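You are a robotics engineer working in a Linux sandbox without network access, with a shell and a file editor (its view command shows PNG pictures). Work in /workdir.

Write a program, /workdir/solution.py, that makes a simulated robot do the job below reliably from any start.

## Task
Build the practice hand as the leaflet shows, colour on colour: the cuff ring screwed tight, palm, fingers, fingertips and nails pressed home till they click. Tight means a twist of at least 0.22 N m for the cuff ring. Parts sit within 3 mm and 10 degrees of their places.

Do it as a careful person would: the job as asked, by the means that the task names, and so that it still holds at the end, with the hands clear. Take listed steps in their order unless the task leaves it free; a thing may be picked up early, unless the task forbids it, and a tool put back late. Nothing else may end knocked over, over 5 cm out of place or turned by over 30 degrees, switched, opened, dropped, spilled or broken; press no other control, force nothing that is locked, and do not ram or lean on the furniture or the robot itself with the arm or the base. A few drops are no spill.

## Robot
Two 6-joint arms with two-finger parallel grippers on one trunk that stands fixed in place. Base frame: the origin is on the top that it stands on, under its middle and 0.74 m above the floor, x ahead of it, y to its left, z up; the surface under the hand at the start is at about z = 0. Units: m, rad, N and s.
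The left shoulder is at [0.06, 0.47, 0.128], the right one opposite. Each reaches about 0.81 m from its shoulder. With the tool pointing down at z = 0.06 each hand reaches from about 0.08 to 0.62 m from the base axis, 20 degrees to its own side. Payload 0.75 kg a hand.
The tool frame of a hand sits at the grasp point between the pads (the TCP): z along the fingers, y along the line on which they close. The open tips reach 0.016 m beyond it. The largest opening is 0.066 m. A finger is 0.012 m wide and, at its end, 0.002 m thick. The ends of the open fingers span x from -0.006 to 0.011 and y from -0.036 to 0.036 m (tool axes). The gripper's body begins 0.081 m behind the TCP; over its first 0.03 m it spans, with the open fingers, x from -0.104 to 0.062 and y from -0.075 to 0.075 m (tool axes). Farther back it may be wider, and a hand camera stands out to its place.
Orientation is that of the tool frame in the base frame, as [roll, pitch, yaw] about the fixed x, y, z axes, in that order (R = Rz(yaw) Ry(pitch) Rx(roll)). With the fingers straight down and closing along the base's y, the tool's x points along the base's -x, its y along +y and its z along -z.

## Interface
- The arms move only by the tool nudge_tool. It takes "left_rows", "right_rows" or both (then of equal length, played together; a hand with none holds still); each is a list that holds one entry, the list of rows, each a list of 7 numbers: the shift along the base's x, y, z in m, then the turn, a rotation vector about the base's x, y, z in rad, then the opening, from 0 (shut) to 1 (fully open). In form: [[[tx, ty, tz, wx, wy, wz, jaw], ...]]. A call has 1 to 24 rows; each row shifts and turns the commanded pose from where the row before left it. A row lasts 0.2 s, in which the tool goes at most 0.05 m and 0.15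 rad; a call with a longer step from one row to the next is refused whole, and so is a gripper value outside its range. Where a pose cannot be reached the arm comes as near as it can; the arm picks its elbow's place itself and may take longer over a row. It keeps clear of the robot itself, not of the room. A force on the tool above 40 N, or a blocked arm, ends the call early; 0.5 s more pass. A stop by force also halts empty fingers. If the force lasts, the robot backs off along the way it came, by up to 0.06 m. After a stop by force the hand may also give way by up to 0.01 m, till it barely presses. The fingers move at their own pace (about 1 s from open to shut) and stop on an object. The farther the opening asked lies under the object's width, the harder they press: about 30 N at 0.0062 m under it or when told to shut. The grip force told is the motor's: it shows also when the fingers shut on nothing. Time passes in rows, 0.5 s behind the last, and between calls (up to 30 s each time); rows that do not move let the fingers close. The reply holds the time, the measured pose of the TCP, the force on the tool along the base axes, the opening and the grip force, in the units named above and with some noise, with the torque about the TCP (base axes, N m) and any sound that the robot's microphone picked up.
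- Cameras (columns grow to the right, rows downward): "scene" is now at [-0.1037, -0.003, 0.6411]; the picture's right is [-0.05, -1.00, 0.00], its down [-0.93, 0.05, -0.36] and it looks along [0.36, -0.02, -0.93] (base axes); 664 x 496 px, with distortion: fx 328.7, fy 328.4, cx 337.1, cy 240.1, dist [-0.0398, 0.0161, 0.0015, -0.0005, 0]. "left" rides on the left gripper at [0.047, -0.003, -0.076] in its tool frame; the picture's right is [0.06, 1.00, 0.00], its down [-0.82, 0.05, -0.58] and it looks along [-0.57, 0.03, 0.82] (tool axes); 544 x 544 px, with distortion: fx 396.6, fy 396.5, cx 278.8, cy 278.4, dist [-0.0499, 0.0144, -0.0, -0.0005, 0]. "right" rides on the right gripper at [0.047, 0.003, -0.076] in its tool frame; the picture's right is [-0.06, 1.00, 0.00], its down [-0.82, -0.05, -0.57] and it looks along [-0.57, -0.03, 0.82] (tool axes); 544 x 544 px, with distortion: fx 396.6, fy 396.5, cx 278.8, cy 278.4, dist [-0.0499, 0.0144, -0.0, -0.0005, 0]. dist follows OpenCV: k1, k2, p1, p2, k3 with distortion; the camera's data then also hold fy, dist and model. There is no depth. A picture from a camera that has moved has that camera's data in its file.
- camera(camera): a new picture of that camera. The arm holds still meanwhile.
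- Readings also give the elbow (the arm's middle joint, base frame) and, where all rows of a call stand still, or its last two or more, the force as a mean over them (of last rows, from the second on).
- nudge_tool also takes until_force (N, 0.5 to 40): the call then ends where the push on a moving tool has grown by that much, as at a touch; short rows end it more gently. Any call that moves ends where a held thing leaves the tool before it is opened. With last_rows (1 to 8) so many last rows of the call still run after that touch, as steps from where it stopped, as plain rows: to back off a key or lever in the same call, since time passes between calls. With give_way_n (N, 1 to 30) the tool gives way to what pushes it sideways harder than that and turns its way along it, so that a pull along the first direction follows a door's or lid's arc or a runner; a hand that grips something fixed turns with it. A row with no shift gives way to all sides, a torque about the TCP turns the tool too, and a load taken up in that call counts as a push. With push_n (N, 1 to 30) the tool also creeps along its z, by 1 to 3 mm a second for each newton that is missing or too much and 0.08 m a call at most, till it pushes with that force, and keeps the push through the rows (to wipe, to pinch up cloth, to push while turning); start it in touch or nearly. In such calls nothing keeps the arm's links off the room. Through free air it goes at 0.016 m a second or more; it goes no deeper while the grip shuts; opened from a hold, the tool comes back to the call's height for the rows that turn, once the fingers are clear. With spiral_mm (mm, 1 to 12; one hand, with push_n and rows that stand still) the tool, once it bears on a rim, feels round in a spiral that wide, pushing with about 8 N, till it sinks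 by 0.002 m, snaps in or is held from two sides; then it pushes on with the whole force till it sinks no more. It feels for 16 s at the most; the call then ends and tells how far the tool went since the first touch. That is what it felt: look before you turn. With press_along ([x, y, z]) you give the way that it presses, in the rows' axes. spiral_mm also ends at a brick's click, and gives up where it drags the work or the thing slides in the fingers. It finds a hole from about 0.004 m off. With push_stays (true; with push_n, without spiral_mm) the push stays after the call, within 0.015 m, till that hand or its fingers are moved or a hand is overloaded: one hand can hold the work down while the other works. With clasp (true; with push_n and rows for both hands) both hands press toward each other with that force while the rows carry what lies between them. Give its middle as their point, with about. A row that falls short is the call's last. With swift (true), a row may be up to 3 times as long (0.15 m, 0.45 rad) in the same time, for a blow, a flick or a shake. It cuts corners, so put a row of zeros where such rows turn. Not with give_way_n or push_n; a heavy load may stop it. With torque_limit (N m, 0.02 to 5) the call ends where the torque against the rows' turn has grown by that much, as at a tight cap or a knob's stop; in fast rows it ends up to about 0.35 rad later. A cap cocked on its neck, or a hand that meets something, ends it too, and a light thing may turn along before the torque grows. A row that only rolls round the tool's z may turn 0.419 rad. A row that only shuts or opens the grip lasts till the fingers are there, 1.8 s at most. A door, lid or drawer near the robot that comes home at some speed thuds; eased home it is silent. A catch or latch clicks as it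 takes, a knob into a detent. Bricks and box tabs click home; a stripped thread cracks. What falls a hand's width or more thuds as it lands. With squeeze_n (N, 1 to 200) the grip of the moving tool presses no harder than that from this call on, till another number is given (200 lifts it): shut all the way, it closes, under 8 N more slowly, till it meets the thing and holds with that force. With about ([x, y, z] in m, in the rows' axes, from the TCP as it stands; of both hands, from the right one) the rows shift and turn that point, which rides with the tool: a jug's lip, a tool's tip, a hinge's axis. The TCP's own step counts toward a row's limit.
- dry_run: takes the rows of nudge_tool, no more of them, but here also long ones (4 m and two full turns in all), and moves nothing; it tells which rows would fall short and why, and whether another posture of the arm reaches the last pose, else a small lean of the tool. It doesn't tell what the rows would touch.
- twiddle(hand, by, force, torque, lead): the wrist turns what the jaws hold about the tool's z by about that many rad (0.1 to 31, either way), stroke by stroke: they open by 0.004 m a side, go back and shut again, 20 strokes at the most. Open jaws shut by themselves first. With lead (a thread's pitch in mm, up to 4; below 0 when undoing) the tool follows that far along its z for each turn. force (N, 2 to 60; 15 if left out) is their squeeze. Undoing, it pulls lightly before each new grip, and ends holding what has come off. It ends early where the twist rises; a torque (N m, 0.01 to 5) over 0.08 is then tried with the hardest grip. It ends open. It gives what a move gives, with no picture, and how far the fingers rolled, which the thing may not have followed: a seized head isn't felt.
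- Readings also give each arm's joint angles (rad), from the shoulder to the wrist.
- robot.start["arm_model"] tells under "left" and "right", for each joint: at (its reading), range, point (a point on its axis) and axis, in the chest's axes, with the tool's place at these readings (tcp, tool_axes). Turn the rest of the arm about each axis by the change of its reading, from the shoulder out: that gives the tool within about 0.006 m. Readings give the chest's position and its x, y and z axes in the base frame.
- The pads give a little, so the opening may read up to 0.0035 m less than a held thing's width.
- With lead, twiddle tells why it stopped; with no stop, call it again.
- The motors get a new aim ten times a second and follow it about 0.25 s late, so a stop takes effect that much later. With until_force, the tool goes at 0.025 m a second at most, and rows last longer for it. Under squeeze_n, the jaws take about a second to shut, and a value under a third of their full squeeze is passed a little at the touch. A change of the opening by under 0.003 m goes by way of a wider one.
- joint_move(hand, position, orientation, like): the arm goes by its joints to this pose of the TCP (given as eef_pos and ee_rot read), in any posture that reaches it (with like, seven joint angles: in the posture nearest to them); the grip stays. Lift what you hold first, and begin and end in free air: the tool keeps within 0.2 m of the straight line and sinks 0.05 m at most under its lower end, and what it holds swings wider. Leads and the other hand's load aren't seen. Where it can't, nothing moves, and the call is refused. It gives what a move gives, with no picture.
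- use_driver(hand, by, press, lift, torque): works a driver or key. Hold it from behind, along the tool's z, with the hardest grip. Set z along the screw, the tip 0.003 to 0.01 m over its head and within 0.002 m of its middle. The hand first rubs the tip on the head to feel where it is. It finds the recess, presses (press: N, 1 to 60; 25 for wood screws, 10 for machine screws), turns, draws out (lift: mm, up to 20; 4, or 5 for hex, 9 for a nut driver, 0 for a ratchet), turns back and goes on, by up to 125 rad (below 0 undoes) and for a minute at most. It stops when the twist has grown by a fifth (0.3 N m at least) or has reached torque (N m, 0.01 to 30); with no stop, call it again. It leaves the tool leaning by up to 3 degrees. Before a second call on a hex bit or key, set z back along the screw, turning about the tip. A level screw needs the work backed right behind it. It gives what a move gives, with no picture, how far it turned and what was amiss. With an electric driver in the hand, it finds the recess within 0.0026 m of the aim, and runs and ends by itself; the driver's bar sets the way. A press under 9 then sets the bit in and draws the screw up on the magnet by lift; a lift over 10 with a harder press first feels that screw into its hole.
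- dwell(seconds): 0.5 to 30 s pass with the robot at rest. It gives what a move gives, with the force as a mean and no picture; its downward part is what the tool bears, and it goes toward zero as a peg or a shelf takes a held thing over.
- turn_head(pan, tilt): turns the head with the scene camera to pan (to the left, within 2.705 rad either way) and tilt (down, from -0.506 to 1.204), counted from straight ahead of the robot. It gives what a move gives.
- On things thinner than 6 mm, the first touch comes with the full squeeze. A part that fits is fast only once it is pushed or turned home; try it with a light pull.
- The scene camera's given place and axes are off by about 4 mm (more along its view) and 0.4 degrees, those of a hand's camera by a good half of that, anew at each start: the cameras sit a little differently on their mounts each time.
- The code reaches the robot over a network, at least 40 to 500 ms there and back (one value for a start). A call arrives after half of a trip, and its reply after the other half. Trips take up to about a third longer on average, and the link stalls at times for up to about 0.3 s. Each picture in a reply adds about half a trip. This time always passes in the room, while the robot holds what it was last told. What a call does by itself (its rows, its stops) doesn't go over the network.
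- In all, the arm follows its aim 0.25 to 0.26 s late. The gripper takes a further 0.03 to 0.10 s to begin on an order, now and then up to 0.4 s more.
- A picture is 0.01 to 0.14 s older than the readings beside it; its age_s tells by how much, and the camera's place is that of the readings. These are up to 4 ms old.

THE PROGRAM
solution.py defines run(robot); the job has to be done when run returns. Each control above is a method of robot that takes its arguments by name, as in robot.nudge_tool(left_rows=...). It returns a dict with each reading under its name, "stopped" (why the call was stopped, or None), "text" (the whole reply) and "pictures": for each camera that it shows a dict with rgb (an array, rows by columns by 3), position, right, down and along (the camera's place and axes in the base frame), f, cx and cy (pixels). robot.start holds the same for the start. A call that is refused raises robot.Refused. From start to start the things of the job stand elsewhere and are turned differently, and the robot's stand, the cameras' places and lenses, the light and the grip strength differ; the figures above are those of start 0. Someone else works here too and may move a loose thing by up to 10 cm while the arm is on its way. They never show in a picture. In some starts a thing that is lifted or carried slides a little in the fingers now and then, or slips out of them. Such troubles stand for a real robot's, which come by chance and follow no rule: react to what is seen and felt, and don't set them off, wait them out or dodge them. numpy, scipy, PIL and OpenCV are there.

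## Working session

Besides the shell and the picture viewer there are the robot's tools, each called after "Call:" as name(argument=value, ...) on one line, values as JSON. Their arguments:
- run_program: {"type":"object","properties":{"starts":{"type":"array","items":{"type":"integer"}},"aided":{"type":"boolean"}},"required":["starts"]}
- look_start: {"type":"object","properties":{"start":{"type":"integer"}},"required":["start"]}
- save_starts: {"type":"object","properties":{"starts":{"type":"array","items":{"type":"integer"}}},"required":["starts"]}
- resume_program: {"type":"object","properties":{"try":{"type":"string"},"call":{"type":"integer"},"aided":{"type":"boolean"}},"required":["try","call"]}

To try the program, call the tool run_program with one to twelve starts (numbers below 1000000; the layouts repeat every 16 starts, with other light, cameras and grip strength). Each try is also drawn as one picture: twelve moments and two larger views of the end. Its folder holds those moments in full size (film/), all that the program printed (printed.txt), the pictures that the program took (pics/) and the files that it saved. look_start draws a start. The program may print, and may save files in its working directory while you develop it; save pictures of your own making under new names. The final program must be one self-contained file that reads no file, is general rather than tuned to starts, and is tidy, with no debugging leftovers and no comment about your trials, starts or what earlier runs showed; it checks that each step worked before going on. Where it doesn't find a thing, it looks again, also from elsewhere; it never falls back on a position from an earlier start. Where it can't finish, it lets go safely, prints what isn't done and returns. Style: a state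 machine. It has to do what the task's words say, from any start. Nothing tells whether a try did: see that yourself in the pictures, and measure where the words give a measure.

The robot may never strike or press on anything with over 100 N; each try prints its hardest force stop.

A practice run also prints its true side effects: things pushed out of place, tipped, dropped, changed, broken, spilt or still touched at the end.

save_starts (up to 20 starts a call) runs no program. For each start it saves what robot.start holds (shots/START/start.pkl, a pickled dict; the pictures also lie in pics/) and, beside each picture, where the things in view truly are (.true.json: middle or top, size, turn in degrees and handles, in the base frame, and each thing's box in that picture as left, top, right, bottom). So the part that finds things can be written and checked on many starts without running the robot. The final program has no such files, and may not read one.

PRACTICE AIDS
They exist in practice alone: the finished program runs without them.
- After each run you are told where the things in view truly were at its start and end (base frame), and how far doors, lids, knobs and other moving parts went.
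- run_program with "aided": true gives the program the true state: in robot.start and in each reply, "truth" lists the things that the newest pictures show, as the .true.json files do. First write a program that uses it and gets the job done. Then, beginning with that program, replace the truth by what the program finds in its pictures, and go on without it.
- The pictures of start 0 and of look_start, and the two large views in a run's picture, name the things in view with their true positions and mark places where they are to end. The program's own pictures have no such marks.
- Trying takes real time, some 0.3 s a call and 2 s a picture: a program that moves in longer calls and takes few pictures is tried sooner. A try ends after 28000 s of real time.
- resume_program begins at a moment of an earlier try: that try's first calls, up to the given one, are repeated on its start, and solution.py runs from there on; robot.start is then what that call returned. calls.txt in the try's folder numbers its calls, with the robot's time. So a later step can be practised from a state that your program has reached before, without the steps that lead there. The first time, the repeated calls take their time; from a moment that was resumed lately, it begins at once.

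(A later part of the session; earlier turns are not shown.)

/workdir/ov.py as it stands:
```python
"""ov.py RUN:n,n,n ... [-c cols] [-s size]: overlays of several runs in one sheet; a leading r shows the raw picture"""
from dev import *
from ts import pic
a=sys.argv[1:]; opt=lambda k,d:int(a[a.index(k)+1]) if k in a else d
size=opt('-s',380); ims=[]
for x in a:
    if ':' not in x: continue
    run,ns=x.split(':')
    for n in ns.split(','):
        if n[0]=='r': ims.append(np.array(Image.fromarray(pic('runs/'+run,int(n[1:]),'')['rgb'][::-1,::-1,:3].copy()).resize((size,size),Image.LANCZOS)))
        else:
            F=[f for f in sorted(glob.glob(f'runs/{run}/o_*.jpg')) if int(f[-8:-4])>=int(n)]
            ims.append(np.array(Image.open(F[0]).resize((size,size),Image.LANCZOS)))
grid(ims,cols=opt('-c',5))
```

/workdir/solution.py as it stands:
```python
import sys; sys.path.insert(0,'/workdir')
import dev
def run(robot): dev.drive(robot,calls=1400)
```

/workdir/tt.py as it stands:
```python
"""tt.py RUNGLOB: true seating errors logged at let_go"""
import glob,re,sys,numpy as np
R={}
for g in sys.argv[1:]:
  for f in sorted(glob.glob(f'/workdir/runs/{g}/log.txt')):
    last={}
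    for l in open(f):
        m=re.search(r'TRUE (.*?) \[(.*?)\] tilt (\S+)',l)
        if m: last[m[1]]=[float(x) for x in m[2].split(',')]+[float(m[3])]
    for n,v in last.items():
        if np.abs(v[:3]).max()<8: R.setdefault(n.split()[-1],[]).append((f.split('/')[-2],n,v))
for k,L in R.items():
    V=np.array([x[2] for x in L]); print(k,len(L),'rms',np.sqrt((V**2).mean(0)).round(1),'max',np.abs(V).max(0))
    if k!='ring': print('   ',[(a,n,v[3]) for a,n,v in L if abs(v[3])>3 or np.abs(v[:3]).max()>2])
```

```bash
cd /workdir && cat src/k_work.py
```

```text
# ---------------------------------------------------------------- handling the parts

PUSH = 2.5              # N, one step of pressing
PUSHES = dict(wrist=1, ring=1, palm=8, finger=6, tip=6, nail=9)     # the most steps that a part gets
EMPTY = 0.0005          # the most that jaws shut on nothing read
THIN_END = 0.0017       # what jaws read at most that have only a nail's free end
TAPER = 0.22            # how much thinner a nail gets along its length there
SUNK = np.array([0.0005, 0.0003, 0.001, 1.5 * DEG, 3 * DEG, 1.5 * DEG])
REST = 1.5              # N, left on a clicked part so that the hand does not pull it off again
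FEELERS = (0, 0, 0, 1.3, -1.3, 2.5, -2.5)      # mm off the aim along the line of sight, try by try
NAIL_FEELERS = ((0, 0.4), (0, 1.2), (0, -0.4), (1.3, 0.4), (-1.3, 0.4), (0, 2.1), (0, -1.2), (0, 0.4))  # in the slot's frame
BEARING = 6.0           # N with which the jaws' ends feel for the table
RING_REST = 0.004       # how much higher the ring lies before it is screwed
UNSCREWED = np.array([0.0007, 0.0007, 0.001, 1.2 * DEG, 1.2 * DEG, 1 * DEG])
PITCH = 0.002
WIND_UP = 4.5 * DEG     # how far the wrist winds up before the base follows
TIGHT = 0.36            # N m over what the turning hand's own friction reads
HOLD_DOWN = 12.0        # N on the ring, so that the base does not turn along


class Lost(Trouble):
    """A thing does not show where it should."""

    def __init__(self, thing):
        super().__init__(f"the {thing.name} is not where it was")
        self.thing = thing


def find_again(world, arm, things, spread):
    """A look at the things, the first of which may have been shifted meanwhile.
    A nail seen edge-on hardly shows; then what it stands in has to do."""
    view, first = arm.picture(), things[0]
    for share in (0.4, 1.5):
        world.belief.loosen(first.chain()[-1], spread * share)
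        if world.look(view, things) or first.kind == "nail" and first.on and world.look(view, [first.on]):
            return view
    raise Lost(first)


class Handling:
    """One arm takes one part to its goal."""

    def __init__(self, world, thing, move):
        self.world, self.thing, self.move, self.aborted = world, thing, move, False
        self.nail, self.clicks_before, self.knocked = thing.kind == "nail", world.ears.clicks, False
        self.slot = (thing.on, thing.T) if self.nail and thing.on is world["nail board"] else None
        self.first_width = self.sunk = 0.0
        self.prick_ears()

    @property
    def arm(self):
        return self.move.arm

    # taking

    def grasp_pose(self):
        return self.thing.place @ self.move.hold.pose

    def approach(self):
        """Brings the open jaws before the part. False if it is turned otherwise than thought."""
        world, arm, thing = self.world, self.arm, self.thing
        take_turn(world, arm)
        arm.sync()
        travel(world, arm, arm.joints_at(back_off(self.grasp_pose(), 0.055)), self.move.hold.gape / OPENING)
        before, spread = thing.place, resting_spread(thing.chain()[-1].T)
        recheck(world, find_again(world, arm, [thing], spread), thing, spread)
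        return norm(gap(thing.place, before) * np.repeat((1 / 0.015, 1 / (12 * DEG)), 3)) < 1

    def close_in(self):
        """A last look, then the hand goes to the part; to rake it, with shut jaws."""
        arm, thing = self.arm, self.thing
        arm.go(back_off(self.grasp_pose(), 0.025))
        find_again(self.world, arm, [thing], resting_spread(thing.chain()[-1].T) / 4)
        for distance in (0.012, 0.004):
            arm.go(back_off(self.grasp_pose(), distance), pace=0.4, jaw=arm.jaw * (self.move.hold.width > 0))

    def grasp(self):
        self.shut_jaws()
        self.take_over()

    def shut_jaws(self):
        arm, thing = self.arm, self.thing
        self.close_in()
        if not arm.settle(self.grasp_pose(), PADS, 0.001, 4):
            raise Lost(thing)
        if self.nail and thing.on is None:
            self.touch_ground()
            arm.relax(BEARING / 2)
        arm.grip(0)
        if not max(self.move.hold.width - 0.006, EMPTY) < arm.width < self.move.hold.width + 0.004:
            raise Lost(thing)

    def take_over(self):
        """From now on the part rides in the jaws, which have centred it."""
        arm, thing = self.arm, self.thing
        T = inv(arm.T) @ thing.place
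        T = shifted(T, (0, -(T @ self.move.hold.pose)[1, 3], 0))
        self.world.put(thing.name, T, about_pads(T, PINCHED if self.nail else GRIPPED), arm)
        arm.held, self.first_width, self.sunk = thing, arm.width, 0.0

    def touch_ground(self):
        """A nail lies so flat that the jaws' ends must come down till they bear."""
        arm, T, depth = self.arm, self.grasp_pose(), self.arm.sinking(BEARING)
        for _ in range(int(0.012 / depth) + 2):
            height = arm.T[2, 3]
            arm.go(shifted(T, (height - T[2, 3] - depth) * UP), pace=0.1, free=False)
            if height - arm.T[2, 3] < 0.3 * depth:
                break

    def rake(self):
        """Draws the nail along under the shut jaws. How it lies afterwards has to be found out."""
        arm = self.arm
        self.close_in()
        arm.grip(0)
        arm.settle(shifted(self.grasp_pose(), 0.003 * UP), PADS, 0.001, 3)
        self.touch_ground()
        start, way = arm.T, (self.goal - self.thing.place)[:3, 3] * (1, 1, 0)
        self.world.forget(self.thing)
        arm.follow([arm.joints_at(shifted(start, t * way - arm.sinking(BEARING) * UP))
                    for t in np.linspace(0, 1 + 0.006 / norm(way), 16)], free=False)
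        arm.relax()
        for distance in (0.01, 0.04):
            arm.go(back_off(shifted(start, way), distance), pace=0.4)

    def draw_board(self):
        """Slides a board a little by its peg."""
        world, arm, board = self.world, self.arm, self.thing
        self.shut_jaws()
        start, way = arm.T, (self.goal - board.place)[:3, 3] * (1, 1, 0)
        arm.go(shifted(start, way - 0.001 * UP), 0.005, pace=0.1, free=False)
        world.put(board.name, shifted(board.T, (arm.T - start)[:3, 3] * (1, 1, 0)), STANDING / 2)
        withdraw(world, arm)
        find_again(world, arm, [board], STANDING / 3)

    def lift(self):
        """False if the part turns out to be held otherwise than planned."""
        arm, start = self.arm, self.arm.T
        for height in (0.008, 0.03):
            arm.go(shifted(start, height * UP), pace=0.3, free=height > 0.01)
        view = arm.picture()
        if not self.see_held(view) and self.move.hold.width < 2 * THIN:
            raise Lost(self.thing)
        if self.slot:
            self.check_board(view, start)
        return norm(gap(inv(self.thing.T), self.move.hold.pose)[3:]) < 10 * DEG

    def check_board(self, view, start):
        """A nail that jams in its slot takes the board along; then both are put back."""
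        world, arm, (board, slot) = self.world, self.arm, self.slot
        world.belief.loosen(board, STANDING / 3)
        if not world.look(view, [board], alone=True) and board.seen > 40:
            arm.go(start, 0.005, pace=0.2, free=False)
            world.put(self.thing.name, slot, IN_SLOT, board)
            arm.held = None
            raise Lost(board)

    def see_held(self, view):
        """Measures how the part sits in the jaws, where it may have slid. False if the jaws hide it."""
        world, thing = self.world, self.thing
        if self.arm.width < EMPTY:
            raise Lost(thing)
        if self.nail and self.arm.width < min(self.first_width - 0.0005, THIN_END):
            self.follow_down()
        if self.knocked and self.nail:
            thing.T, self.knocked = pivoted_pose(world, view, thing), False
        slid = slid_pose(world, view, thing)
        if slid is None:
            world.belief.loosen(thing, about_pads(thing.T, CREPT))
        else:
            world.put(thing.name, slid, about_pads(slid, 1.5 * GRIPPED), self.arm)
        shows = world.look(view, [thing], alone=True)
        if not shows and not self.nail:
            raise Lost(thing)
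        return shows

    def follow_down(self):
        """A nail that slides out of the jaws hardly shows it in the picture, but they close on its taper."""
        thing, more = self.thing, min((self.first_width - self.arm.width) / TAPER, 0.0065) - self.sunk
        if more > 0.001:
            thing.T, self.sunk, self.knocked = thing.T @ pose(-more * UP), self.sunk + more, True
            self.world.belief.loosen(thing, about_pads(thing.T, SUNK))

    def hand_over(self, offer):
        """The other hand takes a nail by its flat sides, out of the jaws that have it by its edges."""
        world, giver, taker = self.world, self.arm, self.move.on
        hold = Hold(inv(self.move.goal), THIN, gape(THIN))
        take_turn(world, giver)
        travel(world, giver, giver.joints_at(offer))
        self.see_held(giver.picture())
        taker.sync()
        travel(world, taker, taker.joints_at(self.thing.place @ back_off(hold.pose, 0.1)), hold.gape / OPENING)
        if not any(self.pluck(taker, hold, deeper * MM) for deeper in (0, 2.5, 4.5)):
            raise Trouble("the other hand does not get hold of it")
        self.move, giver.held = self.move._replace(arm=taker, hold=hold), None
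        self.take_over()
        giver.grip(loosened(giver.width))
        for distance in (0.015, 0.07):
            giver.go(giver.T @ pose(-distance * UP), pace=0.4)
        park(world, giver)
        self.see_held(taker.picture())

    def pluck(self, taker, hold, deeper):
        """One try to shut the taker's jaws on the offered nail. If it fails they go back.
        Jaws that have only its thin end read as empty, so later tries reach deeper."""
        world, thing = self.world, self.thing

        def go(distance, pace):
            taker.go(thing.place @ back_off(hold.pose, distance), pace=pace)

        for distance in (0.055, 0.025):
            go(distance, 0.7)
            world.belief.loosen(thing, about_pads(thing.T, OFFERED))
            world.look(taker.picture(), [thing], alone=True)
        thing.T = thing.T @ pose(-deeper * UP)
        go(0.012, 0.4)
        go(0.004, 0.4)
        if taker.settle(thing.place @ hold.pose, PADS, 0.001, 4):
            taker.grip(0)
            if EMPTY < taker.width < hold.width + 0.003:
                return True
        taker.grip(hold.gape)
        go(0.025, 0.4)
        go(0.1, 0.7)
        self.see_held(self.arm.picture())
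        return False

    # putting

    @property
    def goal(self):
        return self.move.goal if self.move.on is None else self.move.on.place @ self.move.goal

    @property
    def entry(self):
        return 0.0 if self.move.on is None else ENTRY[self.thing.kind]

    @property
    def bottom(self):
        return RING_REST * (self.thing.kind == "ring" and self.move.final)

    @property
    def clicks(self):
        return self.move.final and self.thing.name in CLICKING

    @property
    def error(self):
        return self.thing.place[:3, 3] - self.goal[:3, 3]

    def prick_ears(self):
        self.held_before = self.world.ears.holding

    @property
    def clicked(self):
        return self.clicks and self.world.ears.holding > self.held_before

    def tool_at(self, height, aside=0):
        return shifted(self.goal, height * UP + aside) @ inv(self.thing.T)

    def carry(self):
        """Brings the part over its goal, high enough to touch nothing before it has looked."""
        world, arm = self.world, self.arm
        take_turn(world, arm)
        for _ in range(3):
            heights = self.entry + HOVER + np.arange(0.01, 0.07, 0.01)
            q = arm.joints_at(np.array([self.tool_at(height) for height in heights]))
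            room = Space(world, arm, load=self.thing).room_at(np.nan_to_num(q), [arm.width])
            merit = np.where(leeway(q) > 0, np.minimum(room, 0.009) - 0.02 * heights, -1)
            travel(world, arm, q[merit.argmax()] if merit.max() > -1 else arm.joints_at(self.tool_at(self.entry + HOVER)))
            self.aim(STANDING / 3)
            if norm(self.error[:2]) < 0.015 and norm(gap(self.thing.place, self.goal)[3:]) < 12 * DEG:
                break
        while self.error[2] > self.entry + HOVER + 0.02:
            arm.go(self.tool_at(self.error[2] - 0.015))

    def aim(self, spread):
        """Looks at the held part together with what it goes on, or else with the nearest thing joined to that."""
        world, view = self.world, self.arm.picture()
        held = [self.thing] * self.see_held(view)
        if self.move.on is None:
            return
        root, seat = self.move.on.chain()[-1], self.goal[:3, 3]
        joined = [thing for thing in world.in_sight(view) if root in thing.chain()]
        joined.sort(key=lambda thing: (thing is not self.move.on) * norm(thing.middle - seat))
        for share in (1, 3):
            world.belief.loosen(root, spread * share)
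            if any(world.look(view, held + [landmark], alone=True) for landmark in joined[:6]):
                return
        raise Lost(self.move.on)

    def lower(self, bottom, aside=0):
        """Goes down in short steps, till the part is there or does not follow."""
        stride = 0.004 if self.nail and not self.move.final else 0.006
        while not self.clicked and self.error[2] > bottom + 0.001:
            before = self.error[2]
            self.arm.go(self.tool_at(max(before - stride, bottom - 0.002), aside), pace=0.1, free=False)
            if before - self.error[2] < 0.001:
                break

    def feelers(self):
        """How far off its aim the part is brought down, try by try."""
        if self.nail:
            return MM * np.array(NAIL_FEELERS) @ self.goal[:3, :2].T
        return MM * np.outer(FEELERS, level(heading(self.goal[:3, 3] - (self.arm.T @ self.arm.eye)[:3, 3])))

    def insert(self):
        """Finds the way into the seat; where the part lands on the rim, it is lifted and aimed anew."""
        world, arm, thing, entry = self.world, self.arm, self.thing, self.entry
        deep = min(entry - 0.0018, self.bottom + 0.008) if self.move.final else 0.0028
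        for aside in self.feelers():
            arm.go(self.tool_at(entry + HOVER, -0.0015 * self.nail * self.goal[:3, 1]))
            self.aim(STANDING / 30)
            arm.go(self.tool_at(entry + 0.006, aside), pace=0.3)
            self.prick_ears()
            arm.settle(self.tool_at(entry + 0.0025, aside), thing.T[:3, 3], 0.0007, 5)
            self.lower(self.bottom, aside)
            landed, self.knocked = self.error[2], True
            if self.nail and self.clicks and landed > 0.003:
                self.press(2)
            if self.clicked or self.error[2] < deep:
                if not self.move.final or self.press_home():
                    return
            elif abs(landed - entry) < 0.0022:
                world.touch(thing, self.move.on, landed - entry, 0.0005)
            if not self.draw_out():
                return
        raise Trouble(f"the {thing.name} does not go in")

    def press(self, pushes):
        """Presses down harder and harder. The soft wrist would shove the part aside; that is taken back as it shows."""
        arm, point = self.arm, PADS if self.nail else self.thing.T[:3, 3]
        start = carry(arm.T, point)
        for _ in range(pushes):
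            drift = (carry(arm.T, point) - start)[:2]
            if self.clicked or norm(drift) > 0.006:
                break
            arm.push(carry(arm.T, point), -PUSH * UP, -drift)

    def press_home(self):
        """Whether the part goes all the way in. If it stays silent after a click and a pop, it is fast,
        and what came loose is the part under it: lifting would take that along."""
        self.press(PUSHES[self.thing.kind])
        no_click_due = not self.clicks or self.world.ears.clicks > self.clicks_before
        return self.clicked or self.error[2] < self.bottom + 0.003 and no_click_due

    def draw_out(self):
        """Lifts the part straight up, till it is clear of its seat. False if it has clicked home meanwhile."""
        self.arm.relax()
        for _ in range(int(self.entry / 0.005) + 4):
            if self.error[2] > self.entry + 0.004:
                return True
            if self.clicked:
                return False
            self.arm.go(shifted(self.arm.T, 0.007 * UP), pace=0.3, free=False)
        raise Trouble(f"the {self.thing.name} is stuck")

    def set_down(self):
        self.arm.go(self.tool_at(0.008), pace=0.4)
        self.lower(-0.002)

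    def let_go(self):
        """Leaves the part where it is meant to be, and looks whether it stays."""
        world, arm, thing, move = self.world, self.arm, self.thing, self.move
        pops = world.ears.pops
        arm.relax(REST * self.clicks)
        if world.ears.pops > pops:
            self.prick_ears()
            self.press_home()
        if move.on is None:
            world.put(thing.name, shifted(move.goal, self.error * (1, 1, 0)), resting_spread(move.goal) / 2)
        else:
            spread = SEATED if self.clicked else UNCLICKED if self.clicks else UNSCREWED if self.bottom else IN_SLOT
            world.put(thing.name, shifted(move.goal, self.bottom * UP), spread, move.on)
        arm.held, start = None, arm.T
        arm.grip(loosened(move.hold.width))
        for distance in (0.012, 0.035):
            arm.go(back_off(start, distance), pace=0.4)
        find_again(world, arm, [thing], STANDING / 3)

    # when it goes wrong

    def still_holds(self):
        self.arm.grip(0)
        return self.arm.width > max(self.move.hold.width - 0.008, EMPTY)

    def abort(self):
        """Gets the part clear of its goal, to be set down elsewhere. False if it is home after all."""
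        self.aborted = True
        return norm(self.error[:2]) > 0.01 or self.draw_out()

    def abandon(self):
        """Lowers the part onto whatever is under it and lets go; where it then is has to be found out."""
        world, arm = self.world, self.arm
        try:
            for _ in range(30 * self.still_holds()):
                height = arm.T[2, 3]
                arm.go(shifted(arm.T, -0.009 * UP), pace=0.3, free=False)
                if height - arm.T[2, 3] < 0.003:
                    break
        except Trouble:
            arm.relax()
        arm.held = None
        world.forget(self.thing)


class Turning:
    """The upright hand turns the base or the ring with its last joint, stroke by stroke."""

    def __init__(self, world, planner):
        self.world, self.planner, self.arm, self.twists = world, planner, None, [0.1]

    def take_hold(self, name, angle):
        """Grips for a turn by the angle (clockwise). Gives how much of it there is room for."""
        world, base = self.world, self.world["base"]
        stroke = self.planner.rolling(name, base.place)
        if stroke is None:
            raise Unreachable(f"no hand has room to turn the {name}")
        arm, (least, most) = stroke[0], stroke[1][:, 5]
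        self.arm, angle = arm, np.clip(angle, least - most, most - least)
        first = np.clip(0, least + abs(angle) / 2, most - abs(angle) / 2) - angle / 2

        def tool_at(height):
            return over_axis(arm, base.place[:3, 3] * (1, 1, 0) + (ROLL_HEIGHT[name] + height) * UP, first)

        take_turn(world, arm)
        travel(world, arm, arm.joints_at(tool_at(0.055)), 1.0)
        for height, spread in ((0.03, STANDING), (0.012, STANDING / 5)):
            find_again(world, arm, [base], spread)
            arm.go(tool_at(height))
        arm.go(tool_at(0.004), pace=0.3)
        if not arm.settle(tool_at(0), PADS, 0.0008, 4):
            raise Lost(world[name])
        arm.grip(0)
        if abs(arm.width - 2 * MM * (DIM["base"][2] if name == "base" else DIM["ring"][0])) > 0.004:
            raise Lost(world[name])
        return angle

    def release(self):
        arm = self.arm
        arm.relax()
        arm.grip(OPENING)
        arm.go(shifted(arm.T, 0.015 * UP), pace=0.4)
        arm.go(shifted(arm.T, 0.04 * UP))

    def move_base(self, goal):
        """One stroke toward the goal, with the base gripped by its boss."""
        world, base = self.world, self.world["base"]
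        turn = gap(base.place, goal)[5]
        angle = self.take_hold("base", turn + WIND_UP * np.sign(turn))
        arm, grip = self.arm, inv(self.arm.T) @ base.place
        arm.relax(-1.5 * PUSH)
        arm.roll(angle, pace=0.5)
        for _ in range(16):
            step = (goal - arm.T @ grip)[:3, 3] * (1, 1, 0)
            if norm(step) < 0.012:
                break
            arm.push(arm.T[:3, 3], 2 * step / norm(step))
        turn = rot_z(WIND_UP * np.sign(angle) - angle) @ base.place[:3, :3]
        world.put("base", pose((arm.T @ grip)[:3, 3] * (1, 1, 0), turn), STANDING * (0.5, 0.5, 1, 1, 1, 3))
        self.release()
        if not recheck(world, arm.picture(), base, STANDING)[0]:
            raise Lost(base)

    def screw(self, angle):
        """One stroke on the ring. Gives how far it has turned, and whether it is tight."""
        angle = self.take_hold("ring", angle)
        arm, start, twist = self.arm, self.arm.q[5], 0.0
        if angle < 0:
            arm.roll(angle, PITCH * angle / (2 * np.pi), pace=0.5)
        arm.push(arm.T[:3, 3], -PUSH * UP)
        for _ in range(15):
            more = min(start + angle - arm.q[5], 0.8)
            if twist > 0.3 * TIGHT or more < 0.1:
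                break
            if arm.roll(more, PITCH * more / (2 * np.pi), pace=0.5, torque_limit=0.15):
                self.twists.append(arm.torque[2])
            else:
                twist = self.tighten(start + angle)
        turned = arm.q[5] - start
        self.release()
        return turned, twist > TIGHT

    def tighten(self, end):
        """Creeps on, bearing down harder if the twist stays low. Gives the twist that has lasted."""
        arm, twists = self.arm, [0.0]
        for step in range(12):
            if step in (0, 7):
                arm.relax(HOLD_DOWN * (1 + (step > 0)))
            arm.roll(2.5 * DEG)
            twists.append(arm.torque[2] - np.median(self.twists))
            if step > 1 and min(twists[-2:]) > TIGHT or step > 3 and max(twists[-3:]) < 0.3 * TIGHT or arm.q[5] > end:
                break
        arm.relax(PUSH)
        return min(twists[-2:]) if step < 11 else 1.4 * np.median(twists[-5:])

    def find_wrist(self):
        """A hard twist may have taken the base along; the wrist shows how far."""
        world, view, base, wrist = self.world, self.arm.picture(), self.world["base"], self.world["wrist"]
        world.belief.loosen(base, STANDING / 2)
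        if not world.look(view, [world["ring"]]):
            raise Lost(base)
        turned = respin(world, view, wrist, np.arange(0, -160, -20) * DEG)
        if turned is not None:
            world.put("base", base.T @ pose(turn=rot_z(heading((inv(wrist.place) @ turned)[:3, 0]))), STANDING / 2)
        world.look(view, [wrist])
```

```bash
cd /workdir && cat src/l_job.py; cat head.txt
```

```text
# ---------------------------------------------------------------- the state machine

State = Enum("State", "READY SURVEY CHOOSE TURN_BASE SCREW SHIFT_BOARD APPROACH RAKE GRASP HAND_OVER CARRY "
                      "PUT PRESS LET_GO RECOVER INSPECT FINISH END")
PATIENCE = 14           # setbacks that one step may have
HOPELESS = 90           # the cost from which a move leads nowhere


class Job:
    """Each state is a method that gives the next state. Trouble in any of them leads to RECOVER."""

    def __init__(self, robot):
        self.world = World(robot)
        self.surveyor, self.planner = Survey(self.world), Planner(self.world)
        self.turning, self.handling = Turning(self.world, self.planner), None
        self.task, self.setbacks, self.doubted = "finding the parts", Counter(), []
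        self.base_goal, self.strokes, self.screwed, self.tight = None, 0, 0.0, False
        self.suspects, self.owed, self.inspections, self.board_tries = [], 0, 2, 3

    def run(self):
        state = State.READY
        while state is not State.END:
            try:
                state = getattr(self, state.name.lower())()
            except (Trouble, self.world.robot.Refused) as trouble:
                state = self.set_back(trouble, state)

    def set_back(self, trouble, state):
        print(f"{self.task}: {trouble}")
        self.setbacks[self.task] += 1
        if isinstance(trouble, Lost):
            self.doubted.append(trouble.thing)
        if self.handling:
            self.planner.failures.append((self.handling.thing.name, self.handling.move))
        if self.setbacks[self.task] > PATIENCE + 3:
            return State.END if state is State.FINISH else State.FINISH
        return State.RECOVER

    def ready(self):
        for arm in self.world.arms:
            self.world.find_jaws(arm, arm.picture())
            arm.sync()
        self.world.strangers = [(pose([0.3, 0, 0.06]), (0.25, 0.36, 0.06), 0)]
        return State.SURVEY

    def survey(self):
        self.surveyor.run(self.doubted)
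        self.doubted = []
        return State.CHOOSE

    def choose(self):
        world, planner, self.handling = self.world, self.planner, None
        if not world.is_seated("ring"):
            self.screwed, self.tight = 0.0, False
        elif not self.tight:
            return State.SCREW
        self.suspects = list(filter(world.is_seated, self.suspects))
        if world.clicks_owed > self.owed and self.suspects:
            return State.PRESS
        self.owed = max(world.clicks_owed, 0)
        names = next(filter(None, ([name for name in step if not world.is_seated(name)] for step in STEPS)), None)
        if names is None:
            return State.INSPECT if self.owed and self.inspections else State.FINISH
        if names == ["wrist"] and self.base_is_amiss():
            return State.TURN_BASE
        if names == STEPS[-1] and self.board_tries:
            return State.SHIFT_BOARD
        found = [name for name in names if name in world.things]
        if not found:
            self.task = f"finding the {names[0]}"
            self.setbacks[self.task] += 3
            return State.SURVEY if self.setbacks[self.task] < PATIENCE else State.FINISH
        options, base = [], world["base"].place
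        for name in planner.order(names, base, {name: planner.fetching(name, base) for name in names})[1]:
            if name in found and all(move.cost > 12 for _, move in options):
                options.append((name, planner.move(world[name], planner.taking(world[name]))))
        name, move = min(options, key=lambda option: option[1].cost)
        self.task = f"the {name}"
        if move.cost > HOPELESS:
            self.doubted.append(world[name])
            self.setbacks[self.task] += 2
            raise Unreachable("no hand can bring it to its place")
        self.handling, self.suspects = Handling(world, world[name], move), 2 * with_bearers(name)
        return State.APPROACH

    def base_is_amiss(self):
        """Whether the base should first be turned so that the hands reach all its places well."""
        world = self.world
        if self.base_goal is None or norm((self.base_goal - world["base"].place)[:3, 3]) > 0.05:
            self.base_goal = self.planner.place_for_base()
        step = gap(self.base_goal, world["base"].place)
        return self.strokes < 6 and (abs(step[5]) > 8 * DEG or norm(step[:3]) > 0.02)

    def turn_base(self):
        self.task, self.strokes = "the base", self.strokes + 1
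        self.turning.move_base(self.base_goal)
        return State.CHOOSE

    def screw(self):
        world, self.task = self.world, "the ring"
        turned, tight = self.turning.screw(2 * np.pi)
        self.screwed += turned
        if tight and self.screwed < 3 * np.pi:
            self.screwed += self.turning.screw(-self.screwed - 0.5)[0]
            raise Trouble("it went on askew")
        if not tight and self.screwed > 10 * np.pi:
            self.screwed = 0.0
            raise Lost(world["ring"])
        rest = 0 if tight else max(RING_REST - PITCH * self.screwed / (2 * np.pi), 0)
        world.put("ring", shifted(seat_of("ring")[1], rest * UP), UNSCREWED, world["base"])
        if tight:
            self.tight = True
            world.put("wrist", seat_of("wrist")[1], SEATED * (2, 2, 1, 1, 1, 4), world["base"])
            self.turning.find_wrist()
        return State.CHOOSE

    def shift_board(self):
        self.task, self.board_tries = "the nail board", self.board_tries - 1
        move = self.planner.board_shift()
        if move.cost > 12:
            self.board_tries = 0
            return State.CHOOSE
        self.handling = Handling(self.world, self.world["nail board"], move)
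        if self.handling.approach():
            self.handling.draw_board()
            self.board_tries = 0
        return State.CHOOSE

    def approach(self):
        if self.handling.approach():
            return State.GRASP if self.handling.move.hold.width else State.RAKE
        self.setbacks[self.task] += 0.5
        return State.CHOOSE if self.setbacks[self.task] < PATIENCE else State.FINISH

    def rake(self):
        self.handling.rake()
        self.setbacks[self.task] += 1
        return State.SURVEY

    def grasp(self):
        self.handling.grasp()
        return self.onward() if self.handling.lift() else self.plan_anew(direct=True)

    def onward(self):
        return State.HAND_OVER if isinstance(self.handling.move.on, Arm) else State.CARRY

    def plan_anew(self, direct):
        handling = self.handling
        move = self.planner.move(handling.thing, self.planner.holding(handling.thing), direct)
        handling.move = move if move.cost < np.inf else self.planner.shedding(handling.thing, handling.move)
        return self.onward()

    def hand_over(self):
        self.handling.hand_over(self.planner.meeting(self.handling.thing, self.handling.move))
        return self.plan_anew(direct=True)

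    def carry(self):
        self.handling.carry()
        return State.PUT

    def put(self):
        if self.handling.move.on is None:
            self.handling.set_down()
        else:
            self.handling.insert()
        return State.LET_GO

    def press(self):
        """A click is missing. A part clicks only while it is held itself, so the suspects are pressed in turn."""
        thing = self.world[self.suspects.pop(0)]
        self.task, move = f"the {thing.name}", self.planner.pressing(thing)
        if move.cost > HOPELESS:
            return State.CHOOSE
        handling = self.handling = Handling(self.world, thing, move)
        handling.approach()
        handling.grasp()
        handling.lower(0)
        handling.press_home()
        return State.LET_GO

    def let_go(self):
        self.setbacks[self.task] += not self.handling.move.final
        self.handling.let_go()
        return State.CHOOSE if self.setbacks[self.task] < PATIENCE else State.FINISH

    def recover(self):
        """Puts down what is still held, frees the hands and takes stock."""
        world, handling = self.world, self.handling
        if handling and handling.arm.held:
            if handling.still_holds() and not handling.aborted:
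                if not handling.abort():
                    return State.LET_GO
                return self.plan_anew(direct=False)
            handling.abandon()
        self.handling = None
        for arm in world.arms:
            withdraw(world, arm)
        return State.SURVEY if self.setbacks[self.task] < PATIENCE else State.FINISH

    def inspect(self):
        """All is put on, but a click is missing: either something has come off, or it needs pressing."""
        self.task, self.inspections = "the last look", self.inspections - 1
        for name in STEPS[-1]:
            if not self.surveyor.confirm(self.world[name]):
                self.doubted += self.world[name].chain()
                raise Trouble("something has come off")
        self.suspects, self.owed = CLICKING[::-1], 0
        return State.CHOOSE

    def finish(self):
        undone = [name for name in PARTS if not self.world.is_seated(name)]
        undone += ["screwing the ring tight"] * (not self.tight) + ["a part has not clicked"] * (self.world.clicks_owed > 0)
        print("Not done: " + ", ".join(undone) if undone else "The hand is built.")
        self.task = "clearing the hands"
        self.setbacks[self.task] += 2 * PATIENCE
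        if self.handling and self.handling.arm.held:
            self.handling.abandon()
        for arm in self.world.arms:
            withdraw(self.world, arm)
            park(self.world, arm)
        return State.END


def run(robot):
    Job(robot).run()
"""Builds the practice hand: wrist, cuff ring, palm, fingers, fingertips and nails, colour on colour.

The parts are found by fitting models of their shapes to the pictures. One filter holds their poses
together with the arms' own errors, so every look also calibrates the arm that takes it. The job
itself is the state machine Job at the end of this file.
"""
```

```bash
cd /workdir && ls runs/051_start1086 | grep -v 'cp_\|sn_'; python3 lg.py 051_start1086 -b | grep -n -i 'nail' | cut -c1-200 | head -80
```

```text
calls.txt
film
film.png
log.txt
o_0009.jpg
o_0012.jpg
o_0016.jpg
o_0020.jpg
o_0022.jpg
o_0025.jpg
o_0027.jpg
o_0029.jpg
o_0031.jpg
o_0033.jpg
o_0035.jpg
o_0037.jpg
o_0039.jpg
o_0041.jpg
o_0043.jpg
o_0045.jpg
o_0048.jpg
o_0051.jpg
o_0055.jpg
o_0057.jpg
o_0059.jpg
o_0061.jpg
o_0063.jpg
o_0066.jpg
o_0071.jpg
o_0073.jpg
o_0088.jpg
o_0092.jpg
o_0094.jpg
o_0101.jpg
o_0105.jpg
o_0107.jpg
o_0117.jpg
o_0122.jpg
o_0124.jpg
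o_0132.jpg
o_0134.jpg
o_0136.jpg
o_0152.jpg
o_0154.jpg
o_0156.jpg
o_0177.jpg
o_0179.jpg
o_0200.jpg
o_0202.jpg
o_0222.jpg
o_0225.jpg
o_0227.jpg
o_0234.jpg
o_0236.jpg
o_0238.jpg
o_0248.jpg
o_0262.jpg
o_0266.jpg
o_0268.jpg
o_0275.jpg
o_0277.jpg
o_0279.jpg
o_0293.jpg
o_0296.jpg
o_0298.jpg
o_0306.jpg
o_0308.jpg
o_0310.jpg
o_0320.jpg
o_0324.jpg
o_0326.jpg
o_0333.jpg
o_0336.jpg
o_0338.jpg
o_0351.jpg
o_0355.jpg
o_0357.jpg
o_0367.jpg
o_0370.jpg
o_0372.jpg
o_0386.jpg
o_0390.jpg
o_0392.jpg
o_0399.jpg
o_0402.jpg
o_0405.jpg
o_0413.jpg
o_0425.jpg
o_0429.jpg
o_0431.jpg
o_0438.jpg
o_0441.jpg
o_0443.jpg
o_0457.jpg
o_0461.jpg
o_0463.jpg
o_0470.jpg
o_0473.jpg
o_0475.jpg
o_0485.jpg
o_0489.jpg
o_0491.jpg
o_0498.jpg
o_0501.jpg
o_0503.jpg
o_0514.jpg
o_0517.jpg
o_0520.jpg
o_0522.jpg
o_0529.jpg
o_0532.jpg
o_0535.jpg
o_0544.jpg
o_0548.jpg
o_0550.jpg
o_0557.jpg
o_0560.jpg
o_0569.jpg
o_0575.jpg
o_0584.jpg
o_0587.jpg
o_0589.jpg
o_0597.jpg
o_0600.jpg
o_0604.jpg
o_0614.jpg
o_0619.jpg
o_0621.jpg
o_0632.jpg
o_0635.jpg
o_0637.jpg
o_0645.jpg
o_0648.jpg
o_0651.jpg
o_0665.jpg
o_0675.jpg
o_0689.jpg
o_0693.jpg
o_0695.jpg
o_0703.jpg
o_0706.jpg
o_0708.jpg
o_0719.jpg
o_0723.jpg
o_0725.jpg
o_0733.jpg
o_0736.jpg
o_0739.jpg
o_0753.jpg
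o_0757.jpg
o_0759.jpg
o_0766.jpg
o_0797.jpg
o_0802.jpg
o_0804.jpg
o_0811.jpg
o_0814.jpg
o_0816.jpg
o_0828.jpg
o_0831.jpg
o_0833.jpg
o_0870.jpg
o_0875.jpg
o_0877.jpg
o_0887.jpg
o_0890.jpg
o_0895.jpg
o_0897.jpg
o_0906.jpg
o_0910.jpg
o_0912.jpg
o_0922.jpg
o_0932.jpg
o_0944.jpg
o_0956.jpg
o_0965.jpg
o_0974.jpg
o_0976.jpg
o_0978.jpg
o_1005.jpg
o_1011.jpg
o_1013.jpg
o_1051.jpg
o_1057.jpg
o_1059.jpg
o_1097.jpg
o_1104.jpg
o_1106.jpg
o_1119.jpg
o_1122.jpg
o_1126.jpg
o_1128.jpg
o_1137.jpg
o_1139.jpg
o_1142.jpg
o_1155.jpg
pics
printed.txt
solution.py
45:#632 APPROACH the purple nail r 1 L16 b0
47:#689 APPROACH the blue nail r 3.7 L16 b0
48:    let_go TRUE blue nail [0,1,0,0] tilt 0
49:#719 APPROACH the green nail r 0.4 L16 b0
50:    let_go TRUE green nail [-1,1,-1,0] tilt 0
51:#753 APPROACH the yellow nail r 0.8 L32 b0
53:the yellow nail: the right arm was stopped: stopped in row 16 (right hand): the held thing left the tool
54:#767 RECOVER the yellow nail
55:#799 APPROACH the red nail r 0.3 L16 b0
56:    let_go TRUE red nail [-1,1,-1,3] tilt 0
57:#828 APPROACH the yellow nail r 30.3 L-90 b277 ->(0.10,-0.24)
58:#831 RAKE the yellow nail
60:#872 APPROACH the yellow nail r 20.5 L90 b90 ->(0.02,-0.00)
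62:#887 HAND_OVER the yellow nail
63:the yellow nail: the left arm is at the end of a joint
64:#951 RECOVER the yellow nail
65:the yellow nail: the yellow nail is not where it was
66:#965 RECOVER the yellow nail
68:#1008 APPROACH the yellow nail l 20.1 L-96 b90 ->(0.11,0.11)
69:#1011 RAKE the yellow nail
71:    run missing [] bad [('red finger',[6.1,-2.1,-5],5,0),('red nail',[6.7,-1.7,3.5],4,-1)]
72:#1054 APPROACH the yellow nail l 19.5 L-96 b87 ->(0.12,0.10)
73:#1057 RAKE the yellow nail
75:    run missing [] bad [('red finger',[6,-2.1,-5.1],5,0),('red nail',[6.7,-1.7,3.5],4,-1)]
76:#1100 APPROACH the yellow nail l 8.5 L90 b270 ->(0.01,0.00)
78:#1119 HAND_OVER the yellow nail
79:    let_go TRUE yellow nail [-1,0,-1,5] tilt 0
80:#1155 FINISH the yellow nail
```

```bash
cd /workdir && python3 lg.py 051_start1083 -b | cut -c1-200 | head -70; cat lg.py
```

```text
#0 READY finding the parts
  RESPIN 9 base [ -0.05   0.06   0.06   0.08   0.15 -87.04]
#75 TURN_BASE finding the parts
#91 APPROACH the wrist r 0.5 L12 b0
  SLID 106 wrist [-0.3,0.4,4.4,-1.9,-0.4,-3.9]
    let_go TRUE wrist [0,1,0,0] tilt 0
#119 APPROACH the ring r 6 L0 b90
    let_go TRUE ring [0,0,4,168] tilt 0
#157 SCREW the ring
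#180 SCREW the ring
#206 SCREW the ring
   [221 nudge_tool] stopped in row 7 (right hand): the torque grew by the amount asked; RESET
#231 APPROACH the palm r 6.5 L-68 b270
   [243 nudge_tool] stopped in row 2 (right hand): the held thing left the tool; RESET
the palm: the right arm was stopped: stopped in row 2 (right hand): the held thing left the tool
#243 RECOVER the palm
#254 APPROACH the palm r 8.6 L60 b90 ->(0.11,-0.24)
  SLID 266 palm [-18.7,3.5,24.4,-1.7,-17.5,1.1]
    lift False in hand [-17.9,3.8,23.9,-1.9,-17.4,1.2] w55.8
  SLID 269 palm [-45.7,-0.5,22.9,-1.6,-29.7,-3.9]
    let_go TRUE palm [-14,-178,-62,120] tilt 0
#280 APPROACH the palm r 0 L0 b0
    let_go TRUE palm [-1,2,0,0] tilt 0
#307 APPROACH the purple finger l 1.6 L35 b0
    let_go no truth
#350 APPROACH the blue finger l 1.3 L35 b0
    let_go TRUE blue finger [0,0,0,-8] tilt 0
#393 APPROACH the green finger r 2.5 L-15 b0
    let_go TRUE green finger [-1,1,0,0] tilt 0
#427 APPROACH the yellow finger l 0.9 L24 b0
   [455 nudge_tool] heard: pop
    let_go TRUE yellow finger [0,1,0,-1] tilt 0
#460 APPROACH the red finger r 1.7 L-15 b180
  SLID 477 red finger [0.5,0.5,0.4,-0.4,0.5,-7.4]
    let_go TRUE red finger [-1,1,0,0] tilt 0
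#489 APPROACH the purple tip r 3.5 L24 b330
    let_go no truth
#520 APPROACH the green tip r 1.6 L12 b80
    let_go TRUE green tip [-1,0,1,0] tilt 0
#549 APPROACH the blue tip l 7.2 L45 b230 ->(0.10,-0.24)
    let_go TRUE blue tip [-42,-189,-200,68] tilt 0
#574 APPROACH the blue tip r 1.2 L12 b170
    let_go TRUE blue tip [-1,1,1,-5] tilt 0
#604 APPROACH the yellow tip r 1.5 L24 b10
    let_go TRUE yellow tip [0,1,1,0] tilt 0
#636 APPROACH the red tip l 1.1 L24 b350
    let_go TRUE red tip [-1,1,1,0] tilt 0
#664 SHIFT_BOARD the red tip
#664 APPROACH the purple nail r 0.4 L16 b180
    let_go no truth
#694 APPROACH the green nail r 0.1 L16 b180
    let_go TRUE green nail [0,1,0,0] tilt 1
#723 APPROACH the blue nail r 0.3 L16 b180
    let_go TRUE blue nail [-1,1,0,-5] tilt 1
#753 APPROACH the yellow nail r 0.3 L16 b0
    let_go TRUE yellow nail [-2,1,-1,-1] tilt 0
#782 APPROACH the red nail r 0.3 L24 b0
    let_go TRUE red nail [-2,1,-1,-1] tilt 1
#810 FINISH the red nail
The hand is built.
"""lg.py RUN [from to] [-v]: a compact view of a log"""
import sys,re,glob
a=[x for x in sys.argv[1:] if x[0]!='-']; v='-v' in sys.argv; b='-b' in sys.argv
lo,hi=(int(a[1]),int(a[2])) if len(a)>2 else (0,99999); n=0
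for l in open(glob.glob(f'/workdir/runs/{a[0]}/log.txt')[0]):
    m=re.match(r'(?:#|  look |  recognise |  RESPIN |  SLID |   \[|    (?:settle|lower|press|draw_out|roll|push|grip) )(\d+)',l)
    if m: n=int(m.group(1))
    if not lo<=n<=hi: continue
    l=re.sub(r' ?stops so far: \d+, the hardest at \d+ N','',l.rstrip())
    if re.match(r'   \[\d+ \w+\]$',l): continue
    if not v:
        if re.match(r'#\d+ (CHOOSE|GRASP|CARRY|PUT|LET_GO|SURVEY)|  recognise|    roll|    settle|    screw|    press|    push|    grip|.* is in place|   \[\d+ nudge_tool\] heard: snap$',l): continue
        if l.startswith('  look') and ('FAIL' not in l or b): continue
        if l.startswith('    run missing [] bad []'): continue
        if b and re.match(r'    (lower|draw_out|lift True|move_base)',l): continue
        if l.startswith('  look'): l=l.split(' d[')[0]
    print(re.sub(r'-0\.0\b|(?<=\d)\.0\b',lambda m:'0' if m.group(0)[0]=='-' else '',l).replace(', ',',').replace('; the commanded pose is now the measured one','')[:170])
```

```bash
cd /workdir && python3 lg.py 051_start1083 350 393 -v | cut -c1-200; python3 lg.py 051_start1086 753 800 -v | cut -c1-200
```

```text
  look 350 l ok |purple finger m0.82 n205 d[-0.4,0.4,0.6,-0.1,-0.1,0]
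    let_go no truth
#350 CHOOSE the purple finger
#350 APPROACH the blue finger l 1.3 L35 b0
  look 354 l ok |blue finger m0.87 n243 d[0.2,0.5,-0.4,0.1,0,0.1]
  look 354 l ok |blue finger m0.87 n242 d[0,0,0,0,0,0]
#354 GRASP the blue finger
  look 356 l ok |blue finger m0.78 n264 d[-0.9,0.3,0.4,0,0,0.1]
    settle 360 [0.8,-0.1,0.1]
    grip 361 w16.3 f21
  look 364 l ok |blue finger m0.71 n177 d[-0.1,-0.2,-0.4,0,-0.1,0.5]
    lift True in hand [-0.4,0.1,1,-0.3,0,-0.5] w16.3
#364 CARRY the blue finger l 1.3 L35 b0
  look 367 l ok |blue finger m0.66 n175 d[0.4,-0.2,-0.2,-0.3,-0.9,-0.1]
  look 367 l ok |blue finger m0.66 n174 d[0,0,0,0,-0.1,0] |palm m0.87 n174 d[0.7,-0.4,0.2,0,0,0]
#367 PUT the blue finger
  look 369 l ok |blue finger m0.58 n175 d[0,-0.1,0,0,0,0.2]
  look 369 l ok |blue finger m0.61 n174 d[0,0,0,0,0,0.1] |palm m0.89 n230 d[0,-1.7,2.6,-0.4,-0.1,-0.1]
    settle 374 [0.5,0.1,0.2]
    lower 376 off [1.2,0.1,7.4,-0.3,-0.8,0] F [0,-3,11] w16.3
    draw_out 378 off [0.6,-0.6,14.7,-0.7,-0.9,0.1] F [-1,9,-3] w16.3
  look 380 l ok |blue finger m0.64 n177 d[0,0.1,0,-0.1,-0.3,0]
  look 380 l ok |blue finger m0.65 n177 d[0,0,0,0,-0.1,0.1] |palm m0.87 n218 d[0,0.6,0,0,0,0.1]
    settle 383 [0,0.1,-0.6]
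    lower 386 off [-0.2,-0.1,5.9,-0.3,-0.4,0] F [-2,10,0] w16.3
    push 387 off [-0.5,0.1,2.6,-0.7,0.5,0.2] F [-1,5,4] w16.3 lag [0.1,1.3,0,-0.6,0.3,0.1]
   [388 nudge_tool] heard: snap
    push 388 off [-0.4,0.3,0.3,-1,1.3,0.6] F [-1,7,4] w16.3 lag [-0.2,1.3,0.7,-0.9,0.1,0.1]
    press 388 off [-0.4,0.3,0.3,-1,1.3,0.6] F [-1,7,4] w16.3
#388 LET_GO the blue finger
  look 393 l ok |blue finger m0.81 n239 d[-0.2,0.2,0.1,0.1,-0.2,-1.5]
    let_go TRUE blue finger [0,0,0,-8] tilt 0
#393 CHOOSE the blue finger
#393 APPROACH the green finger r 2.5 L-15 b0
  look 753 r ok |green nail m0.54 n144 d[-0.1,0.5,-0.9,0,0,0.4]
    let_go TRUE green nail [-1,1,-1,0] tilt 0
#753 CHOOSE the green nail
#753 APPROACH the yellow nail r 0.8 L32 b0
  look 757 r ok |yellow nail m0.73 n107 d[0.3,-0.9,0,-0.1,0.1,0.8]
  look 757 r ok |yellow nail m0.73 n105 d[0,0,0,0,0,0.1]
#757 GRASP the yellow nail
  look 759 r ok |yellow nail m0.75 n120 d[0.3,-0.2,0.1,0,0,0.1]
    settle 762 [-0.1,0.6,-0.5]
    grip 763 w2.6 f33
  look 766 r ok |yellow nail m0.74 n124 d[-1.4,0.5,-0.6,1,2.3,0.1]
  look 766 r ok |nail board m0.83 n105 d[-0.4,-0.7,0,0.1,0,-0.8]
    lift True in hand [0,-1.4,-0.3,2,1.1,-1] w2.6
#766 CARRY the yellow nail r 0.8 L32 b0
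   [767 nudge_tool] heard: thud stopped in row 16 (right hand): the held thing left the tool; RESET
the yellow nail: the right arm was stopped: stopped in row 16 (right hand): the held thing left the tool
#767 RECOVER the yellow nail
    grip 768 w0 f23
    grip 769 w0 f24
#772 SURVEY the yellow nail
  recognise 797 [ 0.15 -0.24  0.02] 0.017 ('yellow nail',0.79,88) 0.4s
  look 797 r ok |yellow nail m0.57 n87 d[-0.2,0.3,-0.5,0.3,0.3,0.4]
    run missing [] bad []
#799 CHOOSE the yellow nail
#799 APPROACH the red nail r 0.3 L16 b0
```

```bash
cd /workdir && for r in 043 046 048 049 050; do echo $r; python3 tt.py "$r*" | grep -A1 '^finger\|^tip\|^nail' | cut -c1-260; done; python3 ov.py 051_start1083:354,356,364,367,369,393 -c 3 -s 500
```

```text
043
finger 40 rms [1.1 0.5 0.  0.8 0. ] max [2. 1. 0. 2. 0.]
    []
tip 40 rms [1.  0.6 1.  0.9 0. ] max [1. 1. 1. 2. 0.]
    []
nail 38 rms [1.1 0.7 0.8 1.7 1.1] max [2. 2. 1. 4. 2.]
    [('043_start24', 'red nail', 4.0)]
046
finger 39 rms [1.1 0.6 0.  0.8 0. ] max [2. 1. 0. 1. 0.]
    []
tip 39 rms [1.1 0.7 1.  1.1 0. ] max [2. 1. 1. 3. 0.]
    []
nail 38 rms [1.  0.9 0.8 1.4 1.1] max [2. 2. 1. 3. 2.]
    []
048
finger 40 rms [1.  0.7 0.  0.9 0. ] max [2. 2. 0. 2. 0.]
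    []
tip 40 rms [1.1 0.8 1.  1.4 0. ] max [2. 2. 1. 5. 0.]
    [('048_start1038', 'red tip', -5.0)]
nail 40 rms [1.  1.  0.9 1.9 1.2] max [2. 3. 1. 4. 3.]
    [('048_start1025', 'red nail', 4.0), ('048_start1027', 'blue nail', 4.0), ('048_start1030', 'red nail', -1.0)]
049
finger 40 rms [1.1 0.7 0.  0.7 0. ] max [2. 1. 0. 2. 0.]
    []
tip 40 rms [0.9 0.8 1.  1.2 0. ] max [2. 2. 1. 3. 0.]
    []
nail 38 rms [0.9 0.8 0.8 1.7 1.9] max [2. 2. 1. 4. 7.]
    [('049_start1044', 'red nail', -4.0), ('049_start1053', 'red nail', -4.0)]
050
finger 40 rms [1.  0.7 0.  0.8 0. ] max [2. 2. 0. 2. 0.]
    []
tip 39 rms [1.  0.8 1.  1.6 0. ] max [2. 2. 1. 5. 0.]
    [('050_start1074', 'blue tip', -5.0), ('050_start1074', 'green tip', -4.0)]
nail 35 rms [1.1 1.  0.9 2.  1.4] max [2. 2. 1. 6. 4.]
    [('050_start1074', 'green nail', -6.0), ('050_start1074', 'blue nail', -5.0), ('050_start1074', 'yellow nail', -4.0)]
```

View /workdir/v/m.png

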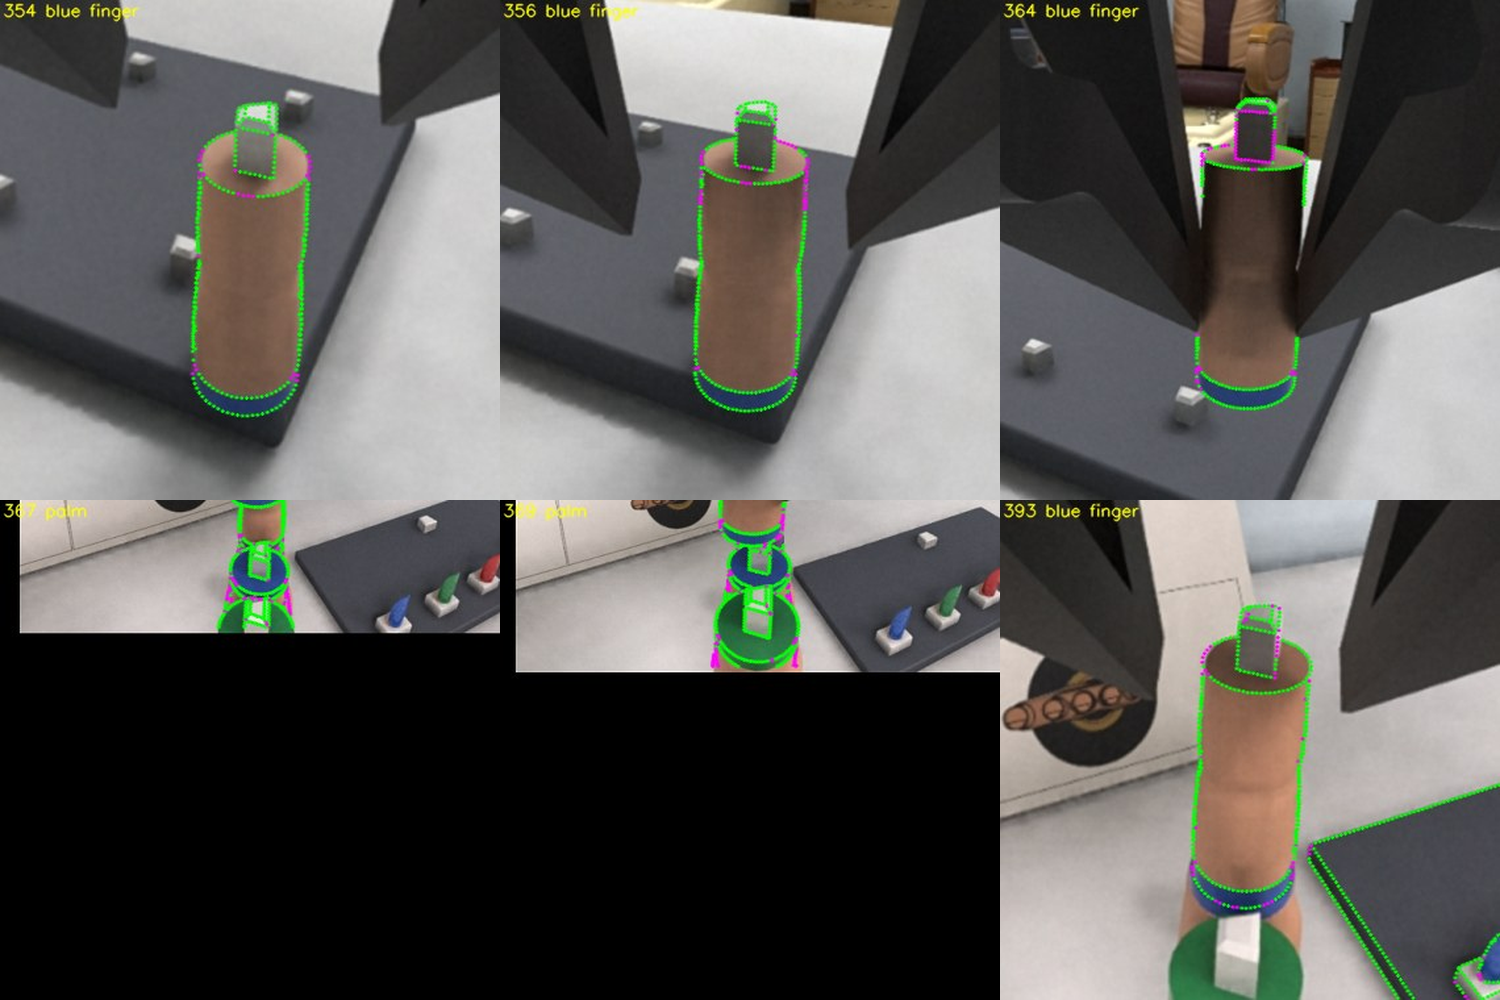

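```bash
cd /workdir && cp -r src old/src_1545 && python3 build.py /workdir/solution.py && wc solution.py && grep -n -i 'truth\|open(\|pickle\|imwrite\|debug\|TODO\|trial\| run [0-9]\|start [0-9]\|earlier\|print(' solution.py | cut -c1-200; grep -n '^import\|^from' solution.py
```

```text
undefined set()
unused {None, 'recover', 'inspect', 'choose', 'ready', '__getitem__', 'shift_board', 'finish', 'turn_base', 'survey'}
set only set()
attrs? set()
3391 lines; long: 0
  3390  19875 161131 solution.py
1575:def earlier_than(name):
1955:        built = [] if base is None else [block for part in earlier_than(name)
1957:        taking = self.taking(self.world[name], earlier_than(name), built)
1965:        there = ["base"] + earlier_than(names[0]) + [name for name in step if name not in names]
2634:            if all(map(world.is_seated, earlier_than(name))):
3194:        print(f"{self.task}: {trouble}")
3378:        print("Not done: " + ", ".join(undone) if undone else "The hand is built.")
7:import re
8:from collections import Counter, namedtuple
9:from enum import Enum
10:from functools import lru_cache
11:from itertools import product
13:import cv2
14:import numpy as np
15:from scipy.linalg import block_diag
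16:from scipy.sparse.csgraph import dijkstra
17:from scipy.spatial import ConvexHull
18:from scipy.spatial.transform import Rotation
```

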